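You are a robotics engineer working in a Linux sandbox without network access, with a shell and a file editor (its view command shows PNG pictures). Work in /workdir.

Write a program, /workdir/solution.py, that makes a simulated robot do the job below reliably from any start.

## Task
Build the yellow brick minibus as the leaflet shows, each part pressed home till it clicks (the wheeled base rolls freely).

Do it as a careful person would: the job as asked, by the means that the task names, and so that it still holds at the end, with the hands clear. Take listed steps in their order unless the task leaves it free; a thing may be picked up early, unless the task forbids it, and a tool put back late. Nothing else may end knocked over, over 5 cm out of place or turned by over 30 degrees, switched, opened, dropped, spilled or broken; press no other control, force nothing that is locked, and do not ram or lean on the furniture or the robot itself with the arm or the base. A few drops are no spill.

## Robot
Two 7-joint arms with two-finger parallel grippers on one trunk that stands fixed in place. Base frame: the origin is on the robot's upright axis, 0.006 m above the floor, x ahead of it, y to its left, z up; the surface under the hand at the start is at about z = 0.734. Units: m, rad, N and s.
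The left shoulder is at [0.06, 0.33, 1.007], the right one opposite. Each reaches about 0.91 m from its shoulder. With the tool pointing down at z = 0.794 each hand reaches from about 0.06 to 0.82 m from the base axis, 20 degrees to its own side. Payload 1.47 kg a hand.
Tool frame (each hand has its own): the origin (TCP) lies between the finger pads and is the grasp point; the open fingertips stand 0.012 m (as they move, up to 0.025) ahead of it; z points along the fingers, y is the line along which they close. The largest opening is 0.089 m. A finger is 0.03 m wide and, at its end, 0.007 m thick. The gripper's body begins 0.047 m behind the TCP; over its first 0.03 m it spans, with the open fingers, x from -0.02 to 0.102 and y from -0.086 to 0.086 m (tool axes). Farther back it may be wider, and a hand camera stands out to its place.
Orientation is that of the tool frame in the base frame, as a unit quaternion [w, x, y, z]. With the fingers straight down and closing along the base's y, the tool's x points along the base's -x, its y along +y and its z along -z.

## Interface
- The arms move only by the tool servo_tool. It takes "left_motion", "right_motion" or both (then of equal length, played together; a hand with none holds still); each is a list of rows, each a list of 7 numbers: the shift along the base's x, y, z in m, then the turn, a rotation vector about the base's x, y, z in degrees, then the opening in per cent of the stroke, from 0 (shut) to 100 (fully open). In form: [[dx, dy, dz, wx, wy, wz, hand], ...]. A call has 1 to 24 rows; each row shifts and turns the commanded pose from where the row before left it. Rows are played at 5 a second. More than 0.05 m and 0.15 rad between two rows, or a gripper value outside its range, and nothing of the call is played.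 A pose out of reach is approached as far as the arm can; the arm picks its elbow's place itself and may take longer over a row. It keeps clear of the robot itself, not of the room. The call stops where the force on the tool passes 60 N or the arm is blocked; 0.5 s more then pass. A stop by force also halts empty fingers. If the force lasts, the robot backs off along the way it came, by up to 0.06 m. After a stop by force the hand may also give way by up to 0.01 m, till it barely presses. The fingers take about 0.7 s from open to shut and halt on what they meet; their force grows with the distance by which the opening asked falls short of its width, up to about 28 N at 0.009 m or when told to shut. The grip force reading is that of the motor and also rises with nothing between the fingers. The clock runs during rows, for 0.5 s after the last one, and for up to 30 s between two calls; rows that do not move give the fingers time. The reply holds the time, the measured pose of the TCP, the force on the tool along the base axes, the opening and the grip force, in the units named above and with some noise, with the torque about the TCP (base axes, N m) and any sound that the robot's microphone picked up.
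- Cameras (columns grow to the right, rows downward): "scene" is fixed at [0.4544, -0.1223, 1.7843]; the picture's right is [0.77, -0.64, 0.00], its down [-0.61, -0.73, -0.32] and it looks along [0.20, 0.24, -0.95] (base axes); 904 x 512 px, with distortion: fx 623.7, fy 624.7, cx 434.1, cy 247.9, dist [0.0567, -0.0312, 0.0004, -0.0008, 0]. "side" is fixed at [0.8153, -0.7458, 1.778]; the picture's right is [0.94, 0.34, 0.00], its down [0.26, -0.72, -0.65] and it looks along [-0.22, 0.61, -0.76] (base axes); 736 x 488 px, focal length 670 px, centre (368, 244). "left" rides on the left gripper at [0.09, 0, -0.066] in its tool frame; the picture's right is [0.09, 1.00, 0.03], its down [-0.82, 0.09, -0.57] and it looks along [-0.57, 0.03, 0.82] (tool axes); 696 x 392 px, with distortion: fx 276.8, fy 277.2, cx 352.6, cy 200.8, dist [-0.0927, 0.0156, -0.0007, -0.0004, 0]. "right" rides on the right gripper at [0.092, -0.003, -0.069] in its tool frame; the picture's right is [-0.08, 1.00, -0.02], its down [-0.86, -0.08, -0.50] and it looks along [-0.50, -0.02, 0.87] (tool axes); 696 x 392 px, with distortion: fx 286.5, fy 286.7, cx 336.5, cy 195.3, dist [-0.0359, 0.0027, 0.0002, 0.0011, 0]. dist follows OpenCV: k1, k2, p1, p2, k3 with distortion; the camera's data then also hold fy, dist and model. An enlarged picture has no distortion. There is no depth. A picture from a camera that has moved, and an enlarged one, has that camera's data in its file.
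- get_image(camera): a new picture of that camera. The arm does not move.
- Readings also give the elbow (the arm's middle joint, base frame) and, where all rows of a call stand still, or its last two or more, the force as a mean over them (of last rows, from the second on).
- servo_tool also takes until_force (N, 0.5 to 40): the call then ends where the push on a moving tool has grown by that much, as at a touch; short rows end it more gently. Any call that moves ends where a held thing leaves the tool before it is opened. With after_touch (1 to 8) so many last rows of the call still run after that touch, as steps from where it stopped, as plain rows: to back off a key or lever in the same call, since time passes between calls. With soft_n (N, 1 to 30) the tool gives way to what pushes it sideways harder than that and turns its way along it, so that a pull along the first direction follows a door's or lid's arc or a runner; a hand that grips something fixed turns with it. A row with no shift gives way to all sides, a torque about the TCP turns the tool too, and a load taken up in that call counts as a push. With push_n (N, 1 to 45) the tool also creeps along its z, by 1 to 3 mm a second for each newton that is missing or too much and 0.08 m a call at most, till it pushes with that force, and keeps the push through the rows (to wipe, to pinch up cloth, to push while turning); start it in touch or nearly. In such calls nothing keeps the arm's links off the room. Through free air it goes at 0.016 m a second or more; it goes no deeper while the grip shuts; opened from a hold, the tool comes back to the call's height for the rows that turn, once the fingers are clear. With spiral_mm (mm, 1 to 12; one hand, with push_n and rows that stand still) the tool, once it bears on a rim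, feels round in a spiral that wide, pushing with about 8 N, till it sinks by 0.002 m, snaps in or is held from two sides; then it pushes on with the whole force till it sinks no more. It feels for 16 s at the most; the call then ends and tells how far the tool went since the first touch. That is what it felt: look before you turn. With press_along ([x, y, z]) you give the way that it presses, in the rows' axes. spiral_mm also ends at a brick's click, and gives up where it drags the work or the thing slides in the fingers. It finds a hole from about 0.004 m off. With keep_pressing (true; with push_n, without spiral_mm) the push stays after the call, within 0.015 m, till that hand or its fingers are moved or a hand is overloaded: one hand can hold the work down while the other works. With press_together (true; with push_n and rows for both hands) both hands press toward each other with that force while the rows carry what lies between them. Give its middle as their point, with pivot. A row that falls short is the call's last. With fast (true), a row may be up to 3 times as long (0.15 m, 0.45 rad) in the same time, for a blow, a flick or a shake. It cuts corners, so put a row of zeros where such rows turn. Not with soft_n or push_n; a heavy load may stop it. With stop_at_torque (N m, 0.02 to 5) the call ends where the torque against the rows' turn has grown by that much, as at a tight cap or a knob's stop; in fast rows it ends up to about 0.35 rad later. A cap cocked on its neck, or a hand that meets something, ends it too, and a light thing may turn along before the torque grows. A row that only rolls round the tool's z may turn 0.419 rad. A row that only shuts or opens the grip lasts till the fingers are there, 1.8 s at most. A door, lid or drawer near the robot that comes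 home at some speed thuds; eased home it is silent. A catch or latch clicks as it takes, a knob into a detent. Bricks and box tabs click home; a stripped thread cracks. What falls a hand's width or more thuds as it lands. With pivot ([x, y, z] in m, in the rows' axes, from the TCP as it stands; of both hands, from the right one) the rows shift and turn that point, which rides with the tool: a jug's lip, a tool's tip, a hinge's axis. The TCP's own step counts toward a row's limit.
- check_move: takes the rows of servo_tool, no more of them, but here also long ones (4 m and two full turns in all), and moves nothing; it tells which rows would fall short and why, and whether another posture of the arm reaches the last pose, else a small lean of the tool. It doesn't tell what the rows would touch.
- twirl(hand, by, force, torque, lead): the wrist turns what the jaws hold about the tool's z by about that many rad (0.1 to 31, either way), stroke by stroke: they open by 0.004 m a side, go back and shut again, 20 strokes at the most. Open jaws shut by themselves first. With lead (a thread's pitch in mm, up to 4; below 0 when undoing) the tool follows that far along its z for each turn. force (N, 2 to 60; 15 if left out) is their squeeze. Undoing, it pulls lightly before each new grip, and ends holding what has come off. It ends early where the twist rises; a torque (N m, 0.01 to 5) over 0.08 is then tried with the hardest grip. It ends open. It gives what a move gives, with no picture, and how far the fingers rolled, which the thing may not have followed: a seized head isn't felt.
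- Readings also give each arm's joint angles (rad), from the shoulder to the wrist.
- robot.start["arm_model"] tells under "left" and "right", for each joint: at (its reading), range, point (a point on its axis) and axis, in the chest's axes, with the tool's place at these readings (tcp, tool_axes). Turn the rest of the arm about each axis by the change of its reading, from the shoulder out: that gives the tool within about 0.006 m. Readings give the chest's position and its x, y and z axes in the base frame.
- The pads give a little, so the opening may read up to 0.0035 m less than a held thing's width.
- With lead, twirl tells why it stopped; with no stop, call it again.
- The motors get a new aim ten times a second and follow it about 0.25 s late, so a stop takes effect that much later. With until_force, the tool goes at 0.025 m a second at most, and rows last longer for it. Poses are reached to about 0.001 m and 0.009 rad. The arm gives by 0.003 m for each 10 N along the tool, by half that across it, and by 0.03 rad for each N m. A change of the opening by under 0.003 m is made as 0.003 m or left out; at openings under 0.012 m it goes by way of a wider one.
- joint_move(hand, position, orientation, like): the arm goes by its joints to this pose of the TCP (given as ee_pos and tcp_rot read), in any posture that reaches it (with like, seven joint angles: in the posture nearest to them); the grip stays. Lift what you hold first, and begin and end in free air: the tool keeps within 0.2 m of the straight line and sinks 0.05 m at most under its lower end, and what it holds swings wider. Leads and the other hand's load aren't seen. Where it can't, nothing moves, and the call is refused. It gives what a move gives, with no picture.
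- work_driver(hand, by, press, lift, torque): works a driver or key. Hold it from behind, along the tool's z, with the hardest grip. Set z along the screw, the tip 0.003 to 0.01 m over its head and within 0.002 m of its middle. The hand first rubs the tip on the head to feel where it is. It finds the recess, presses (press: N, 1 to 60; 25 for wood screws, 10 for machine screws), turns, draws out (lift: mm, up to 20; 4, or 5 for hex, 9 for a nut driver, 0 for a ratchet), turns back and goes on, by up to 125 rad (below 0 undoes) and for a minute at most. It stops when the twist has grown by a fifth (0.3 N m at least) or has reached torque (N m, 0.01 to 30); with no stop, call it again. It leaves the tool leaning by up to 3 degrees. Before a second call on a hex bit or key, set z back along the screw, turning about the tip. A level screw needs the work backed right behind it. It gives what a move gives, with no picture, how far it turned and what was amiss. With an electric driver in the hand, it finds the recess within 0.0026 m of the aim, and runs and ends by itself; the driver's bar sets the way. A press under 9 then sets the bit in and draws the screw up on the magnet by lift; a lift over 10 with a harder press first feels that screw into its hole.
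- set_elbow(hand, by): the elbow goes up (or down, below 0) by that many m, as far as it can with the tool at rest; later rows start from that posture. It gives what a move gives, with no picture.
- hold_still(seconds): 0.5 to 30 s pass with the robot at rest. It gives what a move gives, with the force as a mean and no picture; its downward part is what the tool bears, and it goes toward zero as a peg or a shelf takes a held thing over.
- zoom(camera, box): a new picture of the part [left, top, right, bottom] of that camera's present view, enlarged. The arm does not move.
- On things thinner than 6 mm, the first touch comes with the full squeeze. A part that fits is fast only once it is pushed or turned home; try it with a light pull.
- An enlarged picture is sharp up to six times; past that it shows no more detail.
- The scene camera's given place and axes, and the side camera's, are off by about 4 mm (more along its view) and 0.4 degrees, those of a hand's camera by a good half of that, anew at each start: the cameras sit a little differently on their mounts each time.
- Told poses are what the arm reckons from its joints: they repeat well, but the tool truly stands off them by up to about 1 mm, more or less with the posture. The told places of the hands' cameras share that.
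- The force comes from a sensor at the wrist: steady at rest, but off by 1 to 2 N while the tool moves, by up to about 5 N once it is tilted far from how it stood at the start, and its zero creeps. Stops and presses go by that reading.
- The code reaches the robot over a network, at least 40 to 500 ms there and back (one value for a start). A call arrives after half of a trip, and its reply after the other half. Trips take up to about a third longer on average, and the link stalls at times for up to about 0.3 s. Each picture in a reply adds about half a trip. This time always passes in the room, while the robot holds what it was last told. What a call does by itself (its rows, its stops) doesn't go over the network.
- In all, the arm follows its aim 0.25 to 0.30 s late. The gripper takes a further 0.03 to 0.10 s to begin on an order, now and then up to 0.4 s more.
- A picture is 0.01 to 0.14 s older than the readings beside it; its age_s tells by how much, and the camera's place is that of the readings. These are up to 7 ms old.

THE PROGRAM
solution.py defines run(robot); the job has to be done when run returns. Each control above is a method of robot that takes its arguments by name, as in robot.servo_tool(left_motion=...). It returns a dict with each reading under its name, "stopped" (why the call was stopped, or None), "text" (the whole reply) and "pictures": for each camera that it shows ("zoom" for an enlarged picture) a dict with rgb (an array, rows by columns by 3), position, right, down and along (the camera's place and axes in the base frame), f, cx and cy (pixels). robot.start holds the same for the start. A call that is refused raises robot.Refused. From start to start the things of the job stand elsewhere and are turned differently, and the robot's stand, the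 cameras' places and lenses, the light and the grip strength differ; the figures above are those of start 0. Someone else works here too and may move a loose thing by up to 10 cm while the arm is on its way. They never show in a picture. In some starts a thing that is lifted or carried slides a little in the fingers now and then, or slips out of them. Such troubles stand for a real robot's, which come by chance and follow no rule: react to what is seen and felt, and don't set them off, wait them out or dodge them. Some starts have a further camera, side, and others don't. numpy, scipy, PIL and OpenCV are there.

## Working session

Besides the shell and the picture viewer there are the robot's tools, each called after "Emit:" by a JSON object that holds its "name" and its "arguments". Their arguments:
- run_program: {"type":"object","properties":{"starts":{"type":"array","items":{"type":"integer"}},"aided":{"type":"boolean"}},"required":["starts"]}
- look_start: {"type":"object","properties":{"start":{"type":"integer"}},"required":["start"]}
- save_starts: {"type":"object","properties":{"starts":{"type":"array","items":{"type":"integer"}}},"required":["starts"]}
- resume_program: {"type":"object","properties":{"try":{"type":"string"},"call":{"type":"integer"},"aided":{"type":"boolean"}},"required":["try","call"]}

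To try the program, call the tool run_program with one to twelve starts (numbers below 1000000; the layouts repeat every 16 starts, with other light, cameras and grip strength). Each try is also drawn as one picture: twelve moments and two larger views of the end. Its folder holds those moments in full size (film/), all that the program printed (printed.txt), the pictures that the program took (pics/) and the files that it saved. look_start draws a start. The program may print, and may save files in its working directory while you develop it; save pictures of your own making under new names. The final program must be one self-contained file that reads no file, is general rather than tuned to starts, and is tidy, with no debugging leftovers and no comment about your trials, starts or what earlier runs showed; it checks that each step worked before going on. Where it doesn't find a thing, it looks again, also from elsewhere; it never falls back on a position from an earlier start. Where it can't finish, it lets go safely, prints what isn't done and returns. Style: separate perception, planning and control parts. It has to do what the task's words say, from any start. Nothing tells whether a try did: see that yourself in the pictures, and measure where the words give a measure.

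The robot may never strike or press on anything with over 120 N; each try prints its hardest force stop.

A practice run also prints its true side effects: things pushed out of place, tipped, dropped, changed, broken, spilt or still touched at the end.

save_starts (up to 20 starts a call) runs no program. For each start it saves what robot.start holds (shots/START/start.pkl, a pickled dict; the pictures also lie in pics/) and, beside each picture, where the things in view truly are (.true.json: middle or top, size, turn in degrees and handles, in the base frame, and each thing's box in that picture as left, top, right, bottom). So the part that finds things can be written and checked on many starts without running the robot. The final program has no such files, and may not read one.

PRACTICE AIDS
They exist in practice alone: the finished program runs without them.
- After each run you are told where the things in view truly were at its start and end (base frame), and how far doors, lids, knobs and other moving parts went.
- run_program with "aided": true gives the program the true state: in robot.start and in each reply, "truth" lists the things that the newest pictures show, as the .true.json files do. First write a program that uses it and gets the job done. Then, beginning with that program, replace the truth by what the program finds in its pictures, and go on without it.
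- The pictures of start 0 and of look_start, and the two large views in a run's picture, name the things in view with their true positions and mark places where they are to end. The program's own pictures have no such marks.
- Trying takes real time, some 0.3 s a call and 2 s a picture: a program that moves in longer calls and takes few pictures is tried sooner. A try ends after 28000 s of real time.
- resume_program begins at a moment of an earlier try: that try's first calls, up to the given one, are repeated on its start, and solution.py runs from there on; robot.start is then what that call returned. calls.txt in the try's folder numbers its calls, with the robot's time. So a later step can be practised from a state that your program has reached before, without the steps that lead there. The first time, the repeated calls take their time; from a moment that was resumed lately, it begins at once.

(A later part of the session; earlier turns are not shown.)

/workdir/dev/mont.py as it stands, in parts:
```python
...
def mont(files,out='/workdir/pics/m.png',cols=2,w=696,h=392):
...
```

```bash
cd /workdir && ls && ls dev runs && cat dev/x_lib.py
```

```text
dev
pics
runs
shots
solution.py
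start0
dev:
mont.py
v0.py
x1.py
x2.py
x3.py
x4.py
x5.py
x_lib.py

runs:
002_start0
003_start0
004_start0
005_start0
006_start0
007_start0
008_start0
009_start0
010_start0
011_start0
012_start5
012_start6
013_start18
013_start23
013_start27
import numpy as np, pickle
from scipy.spatial.transform import Rotation as Rot
np.set_printoptions(precision=4, suppress=True, linewidth=200)
DOWN=np.diag([-1.,1,-1])
def Rz(a): return Rot.from_rotvec([0,0,a]).as_matrix()
def down(yaw): return Rz(yaw)@DOWN
def wrap(a,p=2*np.pi): return (a+p/2)%p-p/2
def tip(w):
    y=0.035465-(0.0887-w)/2
    return 0.012+np.sqrt(0.055**2-y*y)-0.042039
class Arm:
    def __init__(s,robot,name):
        s.robot=robot; s.n=name; s.r=robot.start; s.g=100
    @property
    def p(s): return np.array(s.r[s.n+'_ee_pos'])
    @property
    def R(s):
        q=s.r[s.n+'_tcp_rot']; return Rot.from_quat([q[1],q[2],q[3],q[0]]).as_matrix()
    @property
    def yaw(s): return np.arctan2(-s.R[1,0],-s.R[0,0])
    def log(s,tag):
        r=s.r;n=s.n
        extra=[l for l in r['text'].split('\n') if not l.startswith(('left_','right_','chest','time_s','stopped')) and 'joints allow' not in l]
        print(tag,'t',r['time_s'],r[n+'_ee_pos'],'rot',np.degrees(Rot.from_matrix(s.R@DOWN).as_rotvec()).round(2),'F',r[n+'_force'],'T',r[n+'_wrist_torque'],'w',r[n+'_grip_width'],r[n+'_gripper_force'],'q',r[n+'_joint angles'],'stop',r['stopped'],extra)
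    def rows(s,rows,tag='',**k):
        s.r=s.robot.servo_tool(**{s.n+'_motion':[[float(v) for v in r] for r in rows]},**k); s.log(tag); return s.r
    def go(s,p,yaw=None,g=None,step=0.04,tag='go',dyaw=None,**k):
        if g is not None: s.g=g
        d=np.array(p)-s.p
        if dyaw is not None: w=np.array([0,0,dyaw])
        elif yaw is not None: w=Rot.from_matrix(down(yaw)@s.R.T).as_rotvec()
        else: w=np.zeros(3)
        n=int(max(1,np.ceil(np.linalg.norm(d)/step),np.ceil(np.linalg.norm(w)/0.14)))
        rows=[list(d/n)+list(np.degrees(w)/n)+[s.g]]*n
        for i in range(0,n,24): s.rows(rows[i:i+24],tag,**k)
    def grip(s,g):
        s.g=g; s.rows([[0]*6+[g]],'grip')
    def pic(s,name=None):
        r=s.robot.get_image(camera=s.n); s.cam=r['pictures'][s.n]; return r
    def zoom_at(s,P,half):
        c=s.cam; d=np.array(P)-c['position']; z=d@c['along']
        u=c['cx']+c['f']*(d@c['right'])/z; v=c['cy']+c['f']*(d@c['down'])/z
        h=half*c['f']/z
        return s.robot.zoom(camera=s.n,box=[int(max(0,u-h)),int(max(0,v-h*.563)),int(min(696,u+h)),int(min(392,v+h*.563))])
def show(r,names=None):
    for t in r.get('truth',[]):
        if 'wheel'!=t['name'][-5:] and (names is None or np.linalg.norm(np.array(t['centre'][:2])-names[:2])<0.09): print('   ',t['name'],t['centre'],t.get('yaw'),t.get('tilt'),t.get('foot_top_z'))
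```

```bash
cd /workdir && cat dev/v0.py && cat dev/x5.py
```

```text
import numpy as np, cv2, pickle, glob
from scipy.spatial.transform import Rotation as Rot
np.set_printoptions(precision=3,suppress=True,linewidth=200)
def pose(p=(0,0,0),w=(0,0,0)):
    T=np.eye(4); T[:3,:3]=Rot.from_rotvec(w).as_matrix(); T[:3,3]=p; return T
X,Y,Z=np.eye(3)
def line(a,b,n1,n2,tag,n):
    a=np.array(a,float);b=np.array(b,float); t=(np.arange(n)+.5)/n
    d=(b-a)/np.linalg.norm(b-a)
    return [(a+(b-a)*k,d,n1,n2,tag) for k in t]
def ring(c,r,tag,n,top=True,sg=1):
    o=[]
    for a in (np.arange(n)+.5)*2*np.pi/n:
        e=np.array([np.cos(a),np.sin(a),0]); o.append((np.array(c)+r*e,np.cross(Z,e),sg*e,Z if top else sg*e,tag))
    return o
D0=dict(gap=0.2,ro=4.7,ri=3.0,sh=4.3,h=19.2,hw=38.4,hp=9.6,lip=3.5,sy=0.0,rr=15.8,wx=6,wz0=8,wz1=7,rf=4.7,bgap=0.2)
KIND={'base':(8,4),'brick':(4,2),'slope':(4,2),'win4':(4,1),'win2':(2,1),'round':(2,2)}
def boxs(lo,hi): return (np.vstack([np.eye(3),-np.eye(3)]),np.r_[hi,-np.array(lo)])
def cyl(c,r,z0,z1,n=10):
    a=np.arange(n)*2*np.pi/n; A=np.vstack([np.c_[np.cos(a),np.sin(a),0*a],Z,-Z]); return A,np.r_[A[:n,:2]@c+r,z1,-z0]
def model(kind,D):
    nx,ny=KIND[kind]; g=D['bgap'] if kind=='base' else D['gap']; a=nx*8-g; b=ny*8-g
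    h={'base':D['hp'],'win4':D['hw'],'win2':D['hw']}.get(kind,D['h'])
    E=[];S=[]
    if kind=='round':
        E+=ring((0,0,0),D['rr'],'top',48)+ring((0,0,-h),D['rr'],'bot',48,False); S.append(cyl(np.zeros(2),D['rr']-.3,-h,0,24))
    elif kind=='slope':
        sy=D['sy'];lz=-h+D['lip']; ns=np.array([0,-lz,b-sy]); ns/=np.linalg.norm(ns)
        E+=line((-a,-b,0),(a,-b,0),-Y,Z,'top',32)+line((-a,sy,0),(a,sy,0),ns,Z,'ridge',32)+line((-a,b,lz),(a,b,lz),ns,Y,'lip',32)
        for s in (1,-1):
            E+=line((-a,s*b,-h),(a,s*b,-h),s*Y,s*Y,'bot',32)+line((s*a,-b,-h),(s*a,b,-h),s*X,s*X,'bot',16)+line((s*a,-b,0),(s*a,sy,0),s*X,Z,'top',8)+line((s*a,sy,0),(s*a,b,lz),s*X,ns,'slant',10)+line((s*a,-b,0),(s*a,-b,-h),s*X,-Y,'vert',8)
        A,c=boxs((-a,-b,-h),(a,b,0)); S.append((np.vstack([A,ns]),np.r_[c,ns@[0,sy,0]]))
    else:
        for s in (1,-1):
            E+=line((-a,s*b,0),(a,s*b,0),s*Y,Z,'top',nx*8)+line((s*a,-b,0),(s*a,b,0),s*X,Z,'top',ny*8)
            E+=line((-a,s*b,-h),(a,s*b,-h),s*Y,s*Y,'bot',nx*8)+line((s*a,-b,-h),(s*a,b,-h),s*X,s*X,'bot',ny*8)
            for t in (1,-1): E+=line((s*a,t*b,0),(s*a,t*b,-h),s*X,t*Y,'vert',{'base':4,'brick':8}.get(kind,16))
            if kind[:3]=='win':
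                x=a-D['wx'];z0=-h+D['wz0'];z1=-D['wz1']
                E+=line((-x,s*b,z0),(x,s*b,z0),s*Y,s*Y,'sill',nx*6)+line((-x,s*b,z1),(x,s*b,z1),s*Y,s*Y,'lintel',nx*6)
                for t in (1,-1): E+=line((t*x,s*b,z0),(t*x,s*b,z1),s*Y,s*Y,'jamb',10)
        S.append(boxs((-a,-b,-h),(a,b,0)))
    for i in range(nx):
        for j in range(ny):
            if kind=='slope' and j: continue
            c=np.array([(i-(nx-1)/2)*16,(j-(ny-1)/2)*16])
            E+=ring((*c,D['sh']),D['ro'],'ro',14)+ring((*c,D['sh']),D['ri'],'ri',12,sg=-1)+ring((*c,0),D['rf'],'foot',14,False)
            S.append(cyl(c,4.2,0,D['sh']))
    P,T,N1,N2,tag=[np.array(x) for x in zip(*E)]
    return P/1000,T,N1,N2,tag,[(A,b/1000) for A,b in S]
def visible(M,C):
    P,T,N1,N2,tag,S=M; V=C-P; V/=np.linalg.norm(V,axis=1)[:,None]
    ok=np.maximum((V*N1).sum(1),(V*N2).sum(1))>0.08
    for A,b in S:
        den=V@A.T; num=(b-1e-4)-P@A.T; t=num/np.where(abs(den)<1e-9,1e-9,den)
        lo=np.where(den<0,t,0).max(1); hi=np.where(den>=0,t,9).min(1)
        ok&=~(hi>lo)
    return ok
def proj(pic,Pc): return np.c_[pic['cx']+pic['f']*Pc[:,0]/Pc[:,2],pic['cy']+pic['f']*Pc[:,1]/Pc[:,2]]
def camT(pic):
    T=np.eye(4); T[:3,:3]=Rot.from_matrix(np.c_[pic['right'],pic['down'],pic['along']]).as_matrix(); T[:3,3]=pic['position']; return T
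def xf(T,P): return P@T[:3,:3].T+T[:3,3]
def normals(pic,T,P,Tn):
    Pc=xf(T,P); u=proj(pic,Pc); t=proj(pic,Pc+1e-4*Tn@T[:3,:3].T)-u; t/=np.linalg.norm(t,axis=1)[:,None]+1e-12
    return u,t,np.c_[-t[:,1],t[:,0]]
def profiles(img,u,t,n,r):
    s=np.arange(-r-1,r+1.1,0.5); acc=0
    for k in (-2,-1,0,1,2):
        q=(u+k*t*0.8)[:,None]+s[None,:,None]*n[:,None]
        acc=acc+cv2.remap(img,q[...,0].astype('f4'),q[...,1].astype('f4'),cv2.INTER_LINEAR,borderMode=cv2.BORDER_REPLICATE)/5
    g=np.linalg.norm(acc[:,2:]-acc[:,:-2],axis=2); return s[1:-1],g,np.linalg.norm(acc[:,1:-1],axis=2)
def peaks(s,g,I):
    a,b,c=g[:,:-2],g[:,1:-1],g[:,2:]; pk=(b>a)&(b>=c)
    pos=s[1:-1]+0.25*(a-c)/np.minimum(a-2*b+c,-1e-6)*pk
    x=b/(2.0+0.03*I[:,1:-1]); return pos,pk*x*x/(1+x*x)
def coarse(pic,M,T):
    P,Tn=M[:2]; v=visible(M,np.linalg.inv(T)[:3,3]); u,t,n=normals(pic,T,P[v],Tn[v])
    im=cv2.GaussianBlur(pic['rgb'].astype('f4'),(0,0),1); gx=cv2.Sobel(im,-1,1,0)/8; gy=cv2.Sobel(im,-1,0,1)/8
    e=(gx*gx+gy*gy).sum(2)+(2+.03*np.linalg.norm(im,axis=2))**2
    E=cv2.GaussianBlur(np.dstack([(gx*gx-gy*gy).sum(2)/e,2*(gx*gy).sum(2)/e]),(0,0),1.5); E=np.pad(E,((50,50),(50,50),(0,0)))
    acc=np.zeros((101,101))
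    for (x,y),m in zip(u.round().astype(int),n):
        if 0<=x<im.shape[1] and 0<=y<im.shape[0]: acc+=E[y:y+101,x:x+101]@[m[0]**2-m[1]**2,2*m[0]*m[1]]
    y,x=np.unravel_index(acc.argmax(),acc.shape)
    return pose(w=[-(y-50)/pic['f'],(x-50)/pic['f'],0])@T
def meas(pic,img,M,T,sig):
    P,Tn=M[:2]; v=visible(M,np.linalg.inv(T)[:3,3]); u,t,n=normals(pic,T,P,Tn)
    v&=(u[:,0]>3)&(u[:,1]>3)&(u[:,0]<img.shape[1]-4)&(u[:,1]<img.shape[0]-4); u,t,n=u[v],t[v],n[v]
    pos,st=peaks(*profiles(img,u,t,n,int(3*sig)+2))
    w=st*np.exp(-.5*(pos/sig)**2); W=w.sum(1); r=(w*pos).sum(1)/(W+1e-9); W=W/(W+0.3)
    J=np.stack([((proj(pic,xf(T@pose(d[:3],d[3:]),P[v]))-u)*n).sum(1)/1e-5 for d in 1e-5*np.eye(6)],1)
    return v,u,n,r,W,J
def fit(pic,M,T,sigs=(4,4,3,3,2,2,2,1.5,1.5,1,1,1,1)):
    img=cv2.GaussianBlur(pic['rgb'].astype('f4'),(0,0),0.6)
    for sig in sigs:
        v,u,n,r,W,J=meas(pic,img,M,T,sig)
        d=np.linalg.solve(J.T@(W[:,None]*J)+np.diag([1e4]*3+[1e3]*3),J.T@(W*r)); T=T@pose(d[:3],d[3:])
    return T,img
def kindof(n): return 'base' if 'base' in n else 'slope' if 'slop' in n else 'round' if 'round' in n else 'brick' if 'brick' in n else 'win4' if 'four' in n else 'win2'
if __name__=='__main__':
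    V=[]
    for f in sorted(glob.glob('runs/012*/views.pkl')):
        for t,hand,p,R,pic in pickle.load(open(f,'rb')):
            k=kindof(t['name']); yaw=np.radians(t['yaw']-(90 if k=='slope' else 0))
            T=np.linalg.inv(camT(pic))@pose([*t['centre'][:2],t['foot_top_z'][1]-.0043],[0,0,yaw])
            M=model(k,D0); T,img=fit(pic,M,coarse(pic,M,T)); V.append([k,pic,T,img])
    D=dict(D0); keys=list(D)
    for it,sig in enumerate([3,3,2,2,2,1.5,1.5,1.5,1,1,1,1,1,1]):
        Ms={k:model(k,D) for k in KIND}; dP={k:[model(k,dict(D,**{q:D[q]+.01}))[0] for q in keys] for k in KIND}
        H=np.eye(len(keys))*1.; g=np.zeros(len(keys)); keep=[]
        for e in V:
            k,pic,T,img=e; v,u,n,r,W,J=meas(pic,img,Ms[k],T,sig)
            K=np.stack([((proj(pic,xf(T,P[v]))-u)*n).sum(1)/.01 for P in dP[k]],1)
            Ji=np.linalg.solve(J.T@(W[:,None]*J),(J*W[:,None]).T); K2=K-J@(Ji@K)
            H+=K2.T@(W[:,None]*K2); g+=K2.T@(W*r); keep.append((Ji,K,r,W.mean()))
        d=np.linalg.solve(H,g)
        for e,(Ji,K,r,_) in zip(V,keep): x=Ji@(r-K@d); e[2]=e[2]@pose(x[:3],x[3:])
        for q,x in zip(keys,d): D[q]+=x
        print(sig,{q:round(float(D[q]),2) for q in keys},np.mean([x[3] for x in keep]).round(3))
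    print(np.array([x[3] for x in keep]))
    pickle.dump((V,D),open('/tmp/V.pkl','wb'))
def run(robot):
    for n,sg in (('left',1),('right',-1)):
        a=Arm(robot,n)
        az=sg*0.45; q=Rot.from_matrix(down(az+np.pi)).as_quat()
        try:
            a.r=robot.joint_move(hand=n,position=[0.06+0.29*np.cos(az),sg*0.33+0.29*np.sin(az),1.02],orientation=[q[3],q[0],q[1],q[2]],like=[-0.45,-0.7,0,2.35,0,1.0,0.0]); a.log('park')
        except robot.Refused as e: print('refused',e)
    r=robot.get_image(camera='scene'); c=r['pictures']['scene']; T=r['truth']
    b=[t for t in T if 'base' in t['name']][0]['centre']
    out=[]
    for dy in (0.31,0,-0.31):
        d=np.array([b[0],b[1]+dy,0.75])-c['position']; z=d@c['along']
        u=c['cx']+c['f']*(d@c['right'])/z; v=c['cy']+c['f']*(d@c['down'])/z; h=0.23*c['f']/z
        out.append(robot.zoom(camera='scene',box=[int(max(0,u-h)),int(max(0,v-h)),int(min(904,u+h)),int(min(512,v+h))])['pictures']['zoom'])
    pickle.dump((T,c,out),open('survey.pkl','wb'))
```

```bash
cd /workdir && cat dev/mont.py; ls runs/013_start18 runs/013_start18/pics; cat runs/013_start18/calls.txt; python3 -c "
import pickle
T,c,o=pickle.load(open('runs/013_start18/survey.pkl','rb'))
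for t in T: print(t)
print({k:v for k,v in c.items() if k!='rgb'})
for p in o: print(p['rgb'].shape,{k:v for k,v in p.items() if k!='rgb'})
"; python3 dev/mont.py runs/013_start18 'pics/*.png'
```

```text
import sys,glob,os,numpy as np,cv2
from PIL import Image
def mont(files,out='/workdir/pics/m.png',cols=2,w=696,h=392):
    ims=[]
    for f in files:
        a=np.array(Image.open(f).convert('RGB')) if isinstance(f,str) else f.copy()
        s=min(w/a.shape[1],h/a.shape[0]); a=cv2.resize(a,(int(a.shape[1]*s),int(a.shape[0]*s)),interpolation=cv2.INTER_AREA)
        c=np.zeros((h,w,3),'uint8'); c[:a.shape[0],:a.shape[1]]=a
        if isinstance(f,str): cv2.putText(c,os.path.basename(f)[:-4],(5,15),0,0.5,(255,0,255),1)
        ims.append(c)
    while len(ims)%cols: ims.append(np.zeros((h,w,3),'uint8'))
    Image.fromarray(np.vstack([np.hstack(ims[i:i+cols]) for i in range(0,len(ims),cols)])).save(out)
if __name__=='__main__':
    d=glob.glob(f'/workdir/runs/{int(sys.argv[1]):03d}_*')[0]
    fs=[]
    for n in sys.argv[2:]:
        fs+=sorted(glob.glob(f'{d}/pics/{int(n):03d}_*.png')) if n.isdigit() else sorted(glob.glob(f'{d}/{n}'))
    if len(fs)>6: mont(fs,cols=3,w=500,h=282)
    else: mont(fs)
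runs/013_start18:
calls.txt
film
film.png
pics
printed.txt
solution.py
survey.pkl

runs/013_start18/pics:
000_left.json
000_left.png
000_right.json
000_right.png
000_scene.json
000_scene.png
000_side.json
000_side.png
004_scene.json
004_scene.png
005_zoom.json
005_zoom.png
006_zoom.json
006_zoom.png
007_zoom.json
007_zoom.png
1 4.1 s joint_move
2 7.9 s joint_move
3 8.2 s get_image
4 8.7 s zoom
5 9.2 s zoom
6 9.7 s zoom
{'name': 'dark grey wheeled base', 'centre': [0.69, 0.113, 0.764], 'size': [0.128, 0.09, 0.036], 'yaw': 74.0, 'tilt': 0, 'foot_top_z': [0.746, 0.782]}
{'name': 'yellow two-by-four brick', 'centre': [0.525, 0.446, 0.762], 'size': [0.064, 0.032, 0.023], 'yaw': 143.0, 'tilt': 0, 'foot_top_z': [0.75, 0.773]}
{'name': 'yellow two-by-four brick', 'centre': [0.646, 0.258, 0.762], 'size': [0.064, 0.032, 0.023], 'yaw': -173.0, 'tilt': 0, 'foot_top_z': [0.75, 0.773]}
{'name': 'white two-by-four brick', 'centre': [0.696, -0.218, 0.762], 'size': [0.064, 0.032, 0.023], 'yaw': -59.0, 'tilt': 0, 'foot_top_z': [0.75, 0.773]}
{'name': 'yellow two-by-four sloped brick', 'centre': [0.782, -0.143, 0.762], 'size': [0.032, 0.064, 0.023], 'yaw': -12.0, 'tilt': 0, 'foot_top_z': [0.75, 0.773]}
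{'name': 'blue one-by-four window frame', 'centre': [0.647, 0.378, 0.771], 'size': [0.064, 0.016, 0.043], 'yaw': 125.0, 'tilt': 0, 'foot_top_z': [0.75, 0.793]}
{'name': 'blue one-by-two window frame', 'centre': [0.687, 0.313, 0.771], 'size': [0.032, 0.016, 0.043], 'yaw': -155.0, 'tilt': 0, 'foot_top_z': [0.75, 0.793]}
{'name': 'blue one-by-two window frame', 'centre': [0.635, -0.286, 0.771], 'size': [0.032, 0.016, 0.043], 'yaw': 36.0, 'tilt': 0, 'foot_top_z': [0.75, 0.793]}
{'name': 'blue one-by-four window frame', 'centre': [0.592, 0.482, 0.771], 'size': [0.064, 0.016, 0.043], 'yaw': 91.0, 'tilt': 0, 'foot_top_z': [0.75, 0.793]}
{'name': 'yellow two-by-four brick', 'centre': [0.524, 0.36, 0.762], 'size': [0.064, 0.032, 0.023], 'yaw': 64.0, 'tilt': 0, 'foot_top_z': [0.75, 0.773]}
{'name': 'white two-by-four brick', 'centre': [0.611, 0.553, 0.758], 'size': [0.064, 0.032, 0.023], 'yaw': 6.0, 'tilt': 0, 'foot_top_z': [0.746, 0.769]}
{'name': 'yellow two-by-four brick', 'centre': [0.688, -0.311, 0.762], 'size': [0.064, 0.032, 0.023], 'yaw': 18.0, 'tilt': 0, 'foot_top_z': [0.75, 0.773]}
{'name': 'orange round brick', 'centre': [0.609, -0.217, 0.762], 'size': [0.032, 0.032, 0.023], 'yaw': -90.0, 'tilt': 0, 'foot_top_z': [0.75, 0.773]}
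{'name': 'left brick tray', 'centre': [0.628, 0.386, 0.754], 'size': [0.3, 0.285, 0.016], 'yaw': -81.0, 'tilt': 0, 'foot_top_z': [0.746, 0.762]}
{'position': array([ 0.3655, -0.0821,  1.9885]), 'right': array([ 0.5406, -0.8413,  0.    ]), 'down': array([-0.8156, -0.5241, -0.2453]), 'along': array([ 0.2063,  0.1326, -0.9695]), 'f': 685.3, 'cx': 435.4, 'cy': 251.7, 'fy': 685.3, 'dist': array([ 0.0861, -0.0186, -0.0005, -0.001 ,  0.    ]), 'model': 'radial', 'age_s': 0.06}
(513, 904, 3) {'position': array([ 0.3655, -0.0821,  1.9885]), 'right': array([ 0.5406, -0.8413,  0.    ]), 'down': array([-0.8156, -0.5241, -0.2453]), 'along': array([ 0.2063,  0.1326, -0.9695]), 'f': 1504.5, 'cx': 730.5, 'cy': 509.9, 'age_s': 0.095}
(513, 904, 3) {'position': array([ 0.3655, -0.0821,  1.9885]), 'right': array([ 0.5406, -0.8413,  0.    ]), 'down': array([-0.8156, -0.5241, -0.2453]), 'along': array([ 0.2063,  0.1326, -0.9695]), 'f': 1445.4, 'cx': 440.0, 'cy': 326.8, 'age_s': 0.062}
(513, 904, 3) {'position': array([ 0.3655, -0.0821,  1.9885]), 'right': array([ 0.5406, -0.8413,  0.    ]), 'down': array([-0.8156, -0.5241, -0.2453]), 'along': array([ 0.2063,  0.1326, -0.9695]), 'f': 1406.0, 'cx': 150.5, 'cy': 147.0, 'age_s': 0.04}Traceback (most recent call last):
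  File "/workdir/dev/mont.py", line 14, in <module>
    d=glob.glob(f'/workdir/runs/{int(sys.argv[1]):03d}_*')[0]
                                 ~~~^^^^^^^^^^^^^
ValueError: invalid literal for int() with base 10: 'runs/013_start18'
```

```bash
cd /workdir && python3 -c "
import sys; sys.path.insert(0,'dev')
from mont import mont
import glob
mont(sorted(glob.glob('runs/013_start18/pics/00[4-7]*.png')),w=904,h=513)"
```

```text
(no output)
```

View /workdir/pics/m.png

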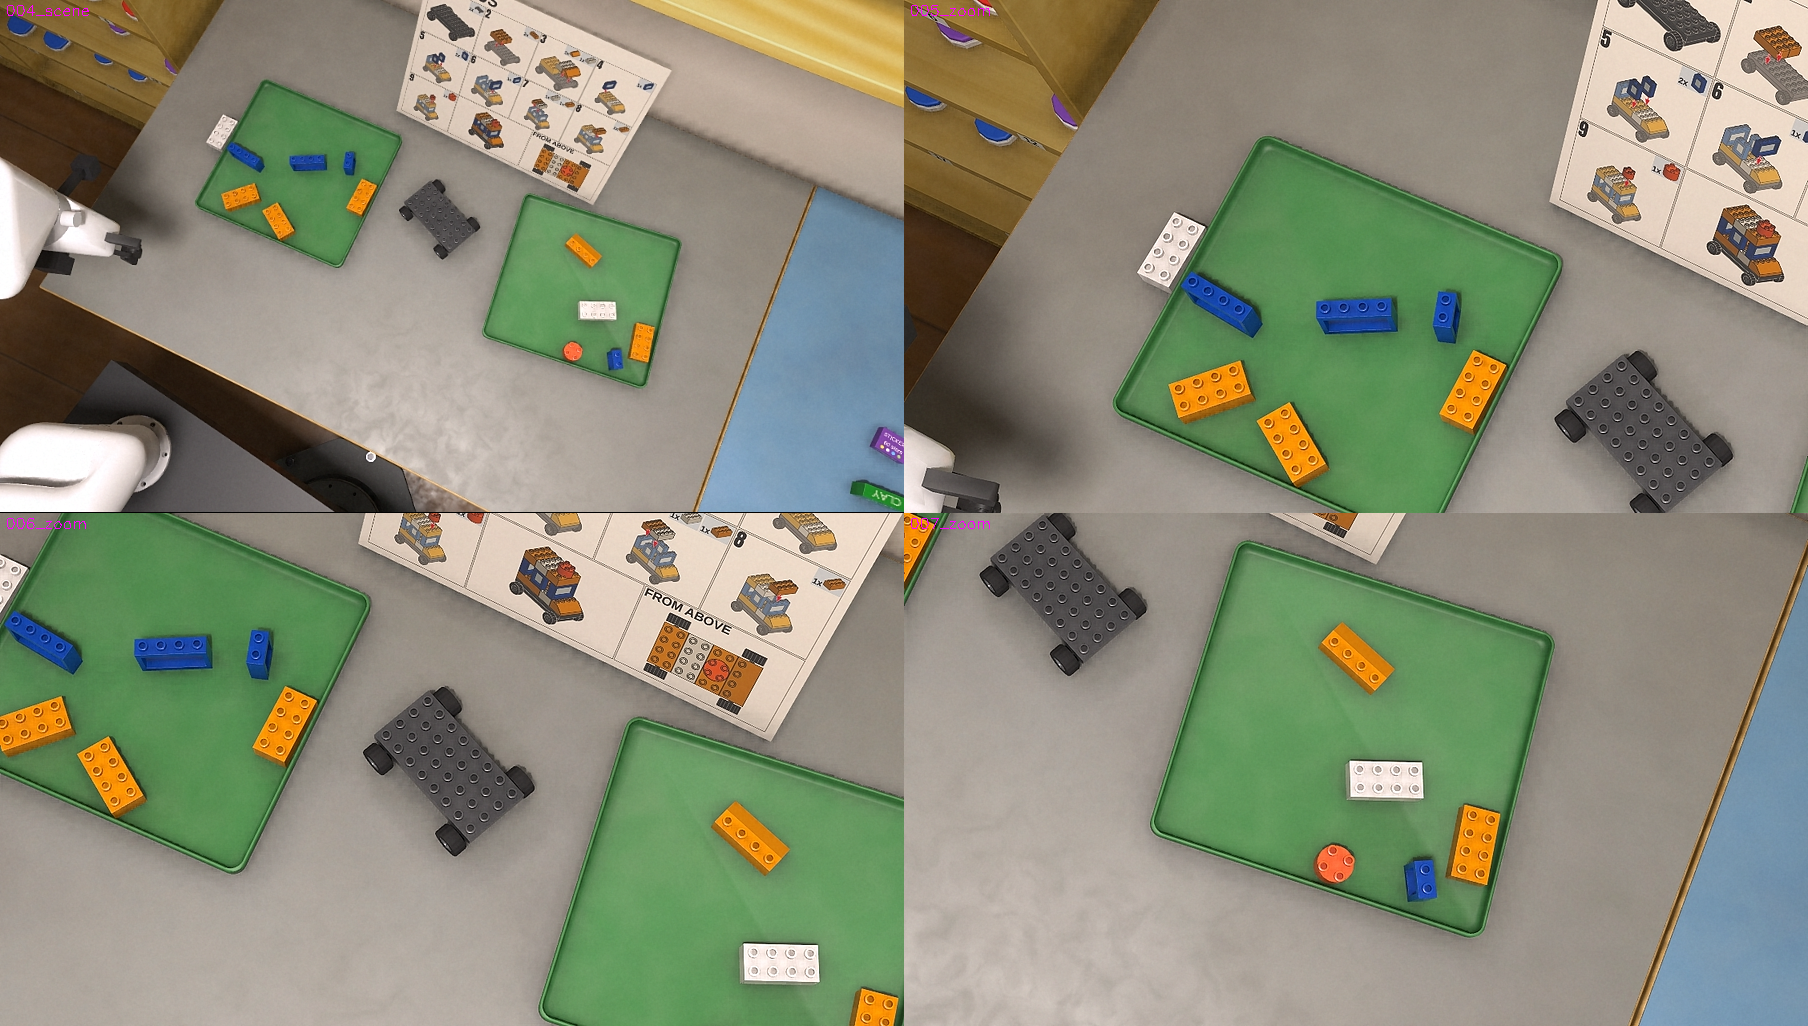

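```bash
cd /workdir && for r in 009 010 011; do echo == $r; cut -c1-330 runs/${r}_start0/printed.txt | head -24; done; python3 -c "
import pickle,numpy as np
s=pickle.load(open('shots/0/start.pkl','rb'))
print(s.keys()); print(s['arm_model']['left']); print(s['arm_model']['right'])"
```

```text
== 009
jm t 1.9 [0.4498, 0.25, 0.9501] rot [0.23 0.   0.11] F [0.0, 0.2, 0.1] T [-0.03, -0.01, 0.0] w 0.0887 0.1 q [0.798, -0.26, -0.559, 2.321, -0.161, 1.049, -2.805] stop None []
jm t 7.0 [0.4499, -0.0803, 1.0805] rot [ 54.51 -54.38  77.28] F [-1.0, 0.0, -1.1] T [0.17, -0.13, -0.21] w 0.0887 0.0 q [0.188, -0.215, -0.089, 2.318, 1.3, 1.302, 1.094] stop None []
go t 10.8 [0.4497, 0.2502, 0.9502] rot [ 0.13  0.13 90.08] F [-0.3, -0.2, -0.2] T [0.02, -0.02, 0.02] w 0.0887 0.1 q [0.586, -0.234, -0.365, 2.321, -0.094, 1.044, -1.29] stop None []
grip t 12.6 [0.4495, 0.2499, 0.9504] rot [ 0.13  0.13 90.  ] F [-0.1, -0.2, -0.1] T [0.02, -0.01, 0.01] w 0.064 0.2 q [0.588, -0.234, -0.365, 2.321, -0.094, 1.044, -1.292] stop None []
grip t 14.1 [0.4495, 0.2499, 0.9504] rot [ 0.13  0.13 90.  ] F [-0.3, 0.0, -0.1] T [-0.01, -0.03, 0.02] w 0.0156 0.0 q [0.588, -0.234, -0.365, 2.321, -0.094, 1.044, -1.292] stop None []
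grip t 15.5 [0.4495, 0.2499, 0.9504] rot [ 0.13  0.13 90.  ] F [-0.1, 0.0, 0.0] T [-0.01, -0.02, 0.02] w 0.0 23.0 q [0.588, -0.234, -0.365, 2.321, -0.094, 1.044, -1.292] stop None []
go t 17.6 [0.6213, 0.2001, 0.8494] rot [ -0.27  -0.13 107.98] F [0.5, -0.4, -0.1] T [0.05, 0.06, 0.01] w 0.0 22.8 q [0.545, 0.504, -0.368, 1.749, 0.218, 0.927, -1.173] stop None []
   ERR move [-1.  -0.3  0.7] [0. 0. 0.]
   ERR dith 0.002 [-1.1  0.1  0.6] [-0.05  0.32 -0.  ]
   ERR move [-0.9 -0.1  0.3] [ 0.02  0.41 -0.  ]
   ERR dith 0.002 [-0.8  0.3  0.3] [0.04 0.25 0.  ]
   ERR move [-1.  -0.7  0.3] [-0.02  0.16 -0.16]
   ERR dith 0.002 [-0.9  0.2  0. ] [-0.12  0.23  0.09]
   ERR move [-0.6  0.3 -0.4] [-0.09  0.07  0.16]
   ERR dith 0.002 [-0.6  0.4  0.7] [0.07 0.09 0.16]
   ERR move [-0.9  0.4  0.5] [0.07 0.09 0.16]
   ERR dith 0.002 [-0.8  0.3  0.4] [0.23 0.12 0.  ]
   ERR move [-0.8  0.3  0.4] [0.23 0.12 0.  ]
   ERR dith 0.002 [-0.8  0.   0.5] [0.2  0.28 0.  ]
   ERR move [-0.7 -0.4  0.1] [-0.05  0.32 -0.  ]
   ERR dith 0.004 [-0.8  0.   0.4] [ 0.48  0.08 -0.16]
   ERR move [-0.4  0.3  0.4] [ 0.48  0.08 -0.16]
   ERR dith 0.004 [-0.9 -0.1  0.2] [ 0.3   0.21 -0.16]
   ERR move [-1.2 -0.2  0.6] [ 0.2   0.28 -0.16]
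== 010
go t 3.5 [0.6209, 0.1998, 0.8197] rot [  0.     0.27 107.98] F [0.0, -0.5, 0.1] T [0.07, -0.02, 0.01] w 0.0887 0.1 q [2.646, -0.742, -2.258, 1.733, -0.665, 0.998, -0.616] stop None []
     still [0. 0. 0.] [-0.3  0.3 -0.1] [ 0.09 -0.07 -0.16] [-2.  2.  1.  4. -2. -1. -2.]
     still [0. 0. 0.] [-0.3  0.4 -0.1] [ 0.09 -0.07 -0.16] [-2.  2.  1.  4. -2. -1. -2.]
     still [0. 0. 0.] [-0.3  0.4 -0.1] [ 0.09 -0.07 -0.16] [-2.  2.  1.  4. -2. -1. -2.]
     still [0. 0. 0.] [-0.3  0.3 -0.1] [ 0.09 -0.07 -0.16] [-2.  2.  1.  4. -2. -1. -2.]
  step 0 1 [0.3 0.  0. ] [-0.3  0.4 -0.1] [ 0.09 -0.07 -0.16] [-2.  2.  1.  4. -2. -1. -2.]
  step 0 1 [0.6 0.  0. ] [ 0.4 -0.7  0.8] [-0.07 -0.09 -0.16] [ 2.  2.  1. -2.  0.  2. -2.]
  step 0 1 [0.9 0.  0. ] [ 0.3 -0.5  0.7] [ 0.09 -0.07 -0.16] [ 0.  2.  1. -2.  0.  2. -2.]
  step 0 1 [1.2 0.  0. ] [ 0.3 -0.5  0.7] [ 0.09 -0.07 -0.16] [ 0.  2.  1. -2.  0.  2. -2.]
  step 0 1 [1.5 0.  0. ] [ 0.3 -0.5  0.7] [ 0.09 -0.07 -0.16] [ 0.  2.  1. -2.  0.  2. -2.]
  step 0 1 [1.8 0.  0. ] [ 1.7 -0.3  0.6] [ 0.09 -0.07 -0.16] [ 3. -3.  1. -9. -2.  6. -4.]
  step 0 1 [2.1 0.  0. ] [ 1.7 -0.3  0.7] [ 0.09 -0.07 -0.16] [ 3. -2.  1. -9. -2.  6. -4.]
  step 0 1 [2.4 0.  0. ] [ 1.7 -0.3  0.7] [ 0.09 -0.07 -0.16] [ 3. -2.  1. -9. -2.  6. -4.]
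  step 0 1 [2.7 0.  0. ] [ 1.7 -0.3  0.7] [ 0.09 -0.07 -0.16] [ 3. -2.  1. -9. -2.  6. -4.]
  step 0 1 [3. 0. 0.] [ 1.7 -0.3  0.7] [ 0.09 -0.07 -0.16] [ 3. -2.  1. -9. -2.  6. -4.]
  step 0 1 [3.3 0.  0. ] [3.3 0.  0.9] [ 0.09 -0.07 -0.16] [  5.  -7.   0. -16.  -2.   7.  -5.]
  step 0 1 [3.6 0.  0. ] [3.2 0.  0.9] [ 0.09 -0.07 -0.16] [  5.  -7.   0. -16.  -2.   7.  -4.]
  step 0 1 [3.9 0.  0. ] [3.2 0.  0.9] [ 0.09 -0.07 -0.16] [  5.  -7.   0. -16.  -2.   7.  -4.]
  step 0 1 [4.2 0.  0. ] [3.2 0.  0.9] [ 0.09 -0.07 -0.16] [  5.  -7.   0. -16.  -2.   7.  -4.]
 step 0 -1 [3.9 0.  0. ] [3.2 0.  0.9] [ 0.09 -0.07 -0.16] [  5.  -7.   0. -16.  -2.   7.  -4.]
 step 0 -1 [3.6 0.  0. ] [3.2 0.  0.9] [ 0.09 -0.07 -0.16] [  5.  -7.   0. -16.  -2.   7.  -4.]
 step 0 -1 [3.3 0.  0. ] [3.2 0.  0.9] [ 0.09 -0.07 -0.16] [  5.  -7.   0. -16.  -2.   7.  -4.]
 step 0 -1 [3. 0. 0.] [3.2 0.  0.9] [ 0.09 -0.07 -0.16] [  5.  -7.   0. -16.  -2.   7.  -4.]
 step 0 -1 [2.7 0.  0. ] [ 1.7 -0.2  0.9] [-0.07 -0.09 -0.16] [ 3. -3.  1. -9. -2.  6. -2.]
== 011
go t 2.5 [0.6203, 0.2999, 0.8391] rot [ 0.    0.12 59.9 ] F [0.3, 0.4, -0.3] T [-0.06, 0.04, 0.0] w 0.0448 0.1 q [2.309, -0.796, -2.04, 1.777, -0.798, 1.094, -1.545] stop None []
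 t 3.8 [0.6203, 0.2996, 0.8393] rot [-0.12  0.   59.9 ] F [-0.1, 0.2, -0.1] T [-0.04, -0.01, 0.0] w 0.0448 0.0 q [2.309, -0.794, -2.039, 1.778, -0.798, 1.093, -1.545] stop None []
hop 0 [0.2 0.  0. ] [ 0.4 -0.5 -0.4] [-0.1 -0.1 -0.1] [ 0 -2  2 -1 -1  1  2]
hop 0 [0.4 0.  0. ] [ 0.5 -0.5 -0.7] [-0.1 -0.1 -0.1] [ 0 -4  2 -3 -3  3  2]
hop 0 [0.6 0.  0. ] [-0.4  0.  -0.3] [-0.1 -0.1 -0.1] [-5 -4  6 -1 -3  3  2]
hop 0 [0.8 0.  0. ] [ 0.7 -0.3 -0.1] [-0.1 -0.1 -0.1] [ 0 -7  4 -8 -5  7  2]
hop 0 [1. 0. 0.] [ 0.3 -0.1 -0.1] [-0.1 -0.1 -0.1] [-2 -7  6 -6 -7  7  2]
hop 0 [1.2 0.  0. ] [ 0.3 -0.4  0. ] [-0.1 -0.1 -0.1] [-2 -9  7 -8 -7  8  4]
hop 0 [1.4 0.  0. ] [ 0.3 -0.5 -0.7] [-0.1 -0.1 -0.1] [ -2 -12   7  -8 -10   8   6]
hop 0 [1.6 0.  0. ] [ 0.2 -0.6 -0.1] [-0.1 -0.1 -0.1] [ -2 -12   9  -8 -10  10   6]
hop 0 [1.8 0.  0. ] [ 0.9  0.  -0.1] [-0.1 -0.1 -0.1] [ -2 -16   9 -12 -12  12   4]
hop 0 [2. 0. 0.] [ 0.7 -0.3  0.1] [-0.1 -0.1 -0.1] [ -2 -16  11 -12 -14  14   6]
hop 0 [2.2 0.  0. ] [ 0.4 -0.4 -0.5] [-0.1 -0.1 -0.1] [  7  -2  -7 -10   4   1  -3]
hop 0 [2.4 0.  0. ] [ 0.5 -0.4 -0.4] [-0.1 -0.1 -0.1] [  9  -4  -7 -12   2   3  -3]
hop 1 [2.4 0.2 0. ] [ 0.5 -0.5 -0.2] [-0.1 -0.1 -0.1] [  7  -5  -5 -12   0   5  -3]
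hop 1 [2.4 0.4 0. ] [ 0.5 -0.7 -0.2] [-0.1 -0.1 -0.1] [  5  -7  -3 -12  -1   5  -1]
hop 1 [2.4 0.6 0. ] [ 0.1 -0.4 -0.3] [-0.1 -0.1 -0.1] [  4  -7  -1 -10  -3   5  -1]
hop 1 [2.4 0.8 0. ] [ 0.2 -0.3  0.1] [-0.1 -0.1 -0.1] [  2  -7   0 -12  -3   7  -1]
hop 1 [2.4 1.  0. ] [ 0.2 -0.7  0.3] [-0.1 -0.1 -0.1] [  2  -9   2 -12  -5   8  -1]
hop 1 [2.4 1.2 0. ] [ 0.8 -0.1 -0.9] [-0.1 -0.1 -0.1] [  2 -12   2 -13  -7   8  -1]
hop 1 [2.4 1.4 0. ] [ 0.4 -0.3 -0.2] [-0.1 -0.1 -0.1] [  0 -12   4 -13  -8  10   0]
hop 1 [2.4 1.6 0. ] [ 0.1 -0.  -0.1] [-0.1 -0.1 -0.1] [ -3 -12   6 -12  -8  10   0]
hop 1 [2.4 1.8 0. ] [ 0.3 -0.4 -0.1] [-0.1 -0.1 -0.1] [ -3 -14   7 -12 -10  12   0]
hop 1 [2.4 2.  0. ] [ 0.4 -0.4  0. ] [-0.1 -0.1 -0.1] [ -3 -14   9 -13 -12  12   0]
dict_keys(['stopped', 'text', 'time_s', 'left_ee_pos', 'left_tcp_rot', 'left_force', 'left_wrist_torque', 'left_grip_width', 'left_gripper_force', 'left_joint angles', 'left_elbow', 'right_ee_pos', 'right_tcp_rot', 'right_force', 'right_wrist_torque', 'right_grip_width', 'right_gripper_force', 'right_joint angles', 'right_elbow', 'chest position', 'chest axes', 'pictures', 'arm_model'])
{'at': [1.73416, -0.68661, -1.15977, 1.76296, -0.62361, 1.67063, -2.53736], 'range': [[-3.05433, 3.05433], [-2.02458, 2.05949], [-3.05433, 3.05433], [-0.05236, 3.15905], [-3.05433, 3.05433], [-1.65806, 3.10669], [-3.05433, 3.05433]], 'point': [[0.06, 0.33, 0.0], [0.06, 0.33, 0.0], [0.0902, 0.5133, 0.2266], [0.1351, 0.4894, 0.2399], [0.436, 0.3368, 0.337], [0.436, 0.3368, 0.337], [0.4986, 0.2935, 0.2401]], 'axis': [[0.0, 0.0, -1.0], [0.9867, -0.1626, 0.0], [-0.1031, -0.6255, -0.7734], [0.5095, 0.6346, -0.5812], [-0.8189, 0.565, -0.1009], [0.568, 0.823, -0.0003], [-0.0008, 0.0009, 1.0]], 'slides': [False, False, False, False, False, False, False], 'tcp':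 [0.4988, 0.2934, 0.0903], 'tool_axes': [[-1.0, -0.0003, -0.0008], [-0.0003, 1.0, -0.0009], [0.0008, -0.0009, -1.0]]}
{'at': [0.4969, -0.04573, 0.06004, 1.87204, 0.00262, 1.31493, -2.58553], 'range': [[-3.05433, 3.05433], [-2.02458, 2.05949], [-3.05433, 3.05433], [-0.05236, 3.15905], [-3.05433, 3.05433], [-1.65806, 3.10669], [-3.05433, 3.05433]], 'point': [[0.06, -0.33, 0.0], [0.06, -0.33, 0.0], [0.0482, -0.3364, 0.2927], [0.0928, -0.3086, 0.2951], [0.3907, -0.1232, 0.2834], [0.3907, -0.1232, 0.2834], [0.4553, -0.0831, 0.1865]], 'axis': [[0.0, 0.0, 1.0], [-0.4767, 0.8791, 0.0], [-0.0401, -0.0217, 0.999], [-0.5285, 0.8489, -0.0027], [0.8217, 0.5107, -0.2529], [-0.5279, 0.8493, -0.0002], [0.0002, -0.0001, -1.0]], 'slides': [False, False, False, False, False, False, False], 'tcp': [0.4553, -0.0831, 0.0367], 'tool_axes': [[-1.0, -0.0002, -0.0002], [-0.0002, 1.0, -0.0001], [0.0002, -0.0001, -1.0]]}
```

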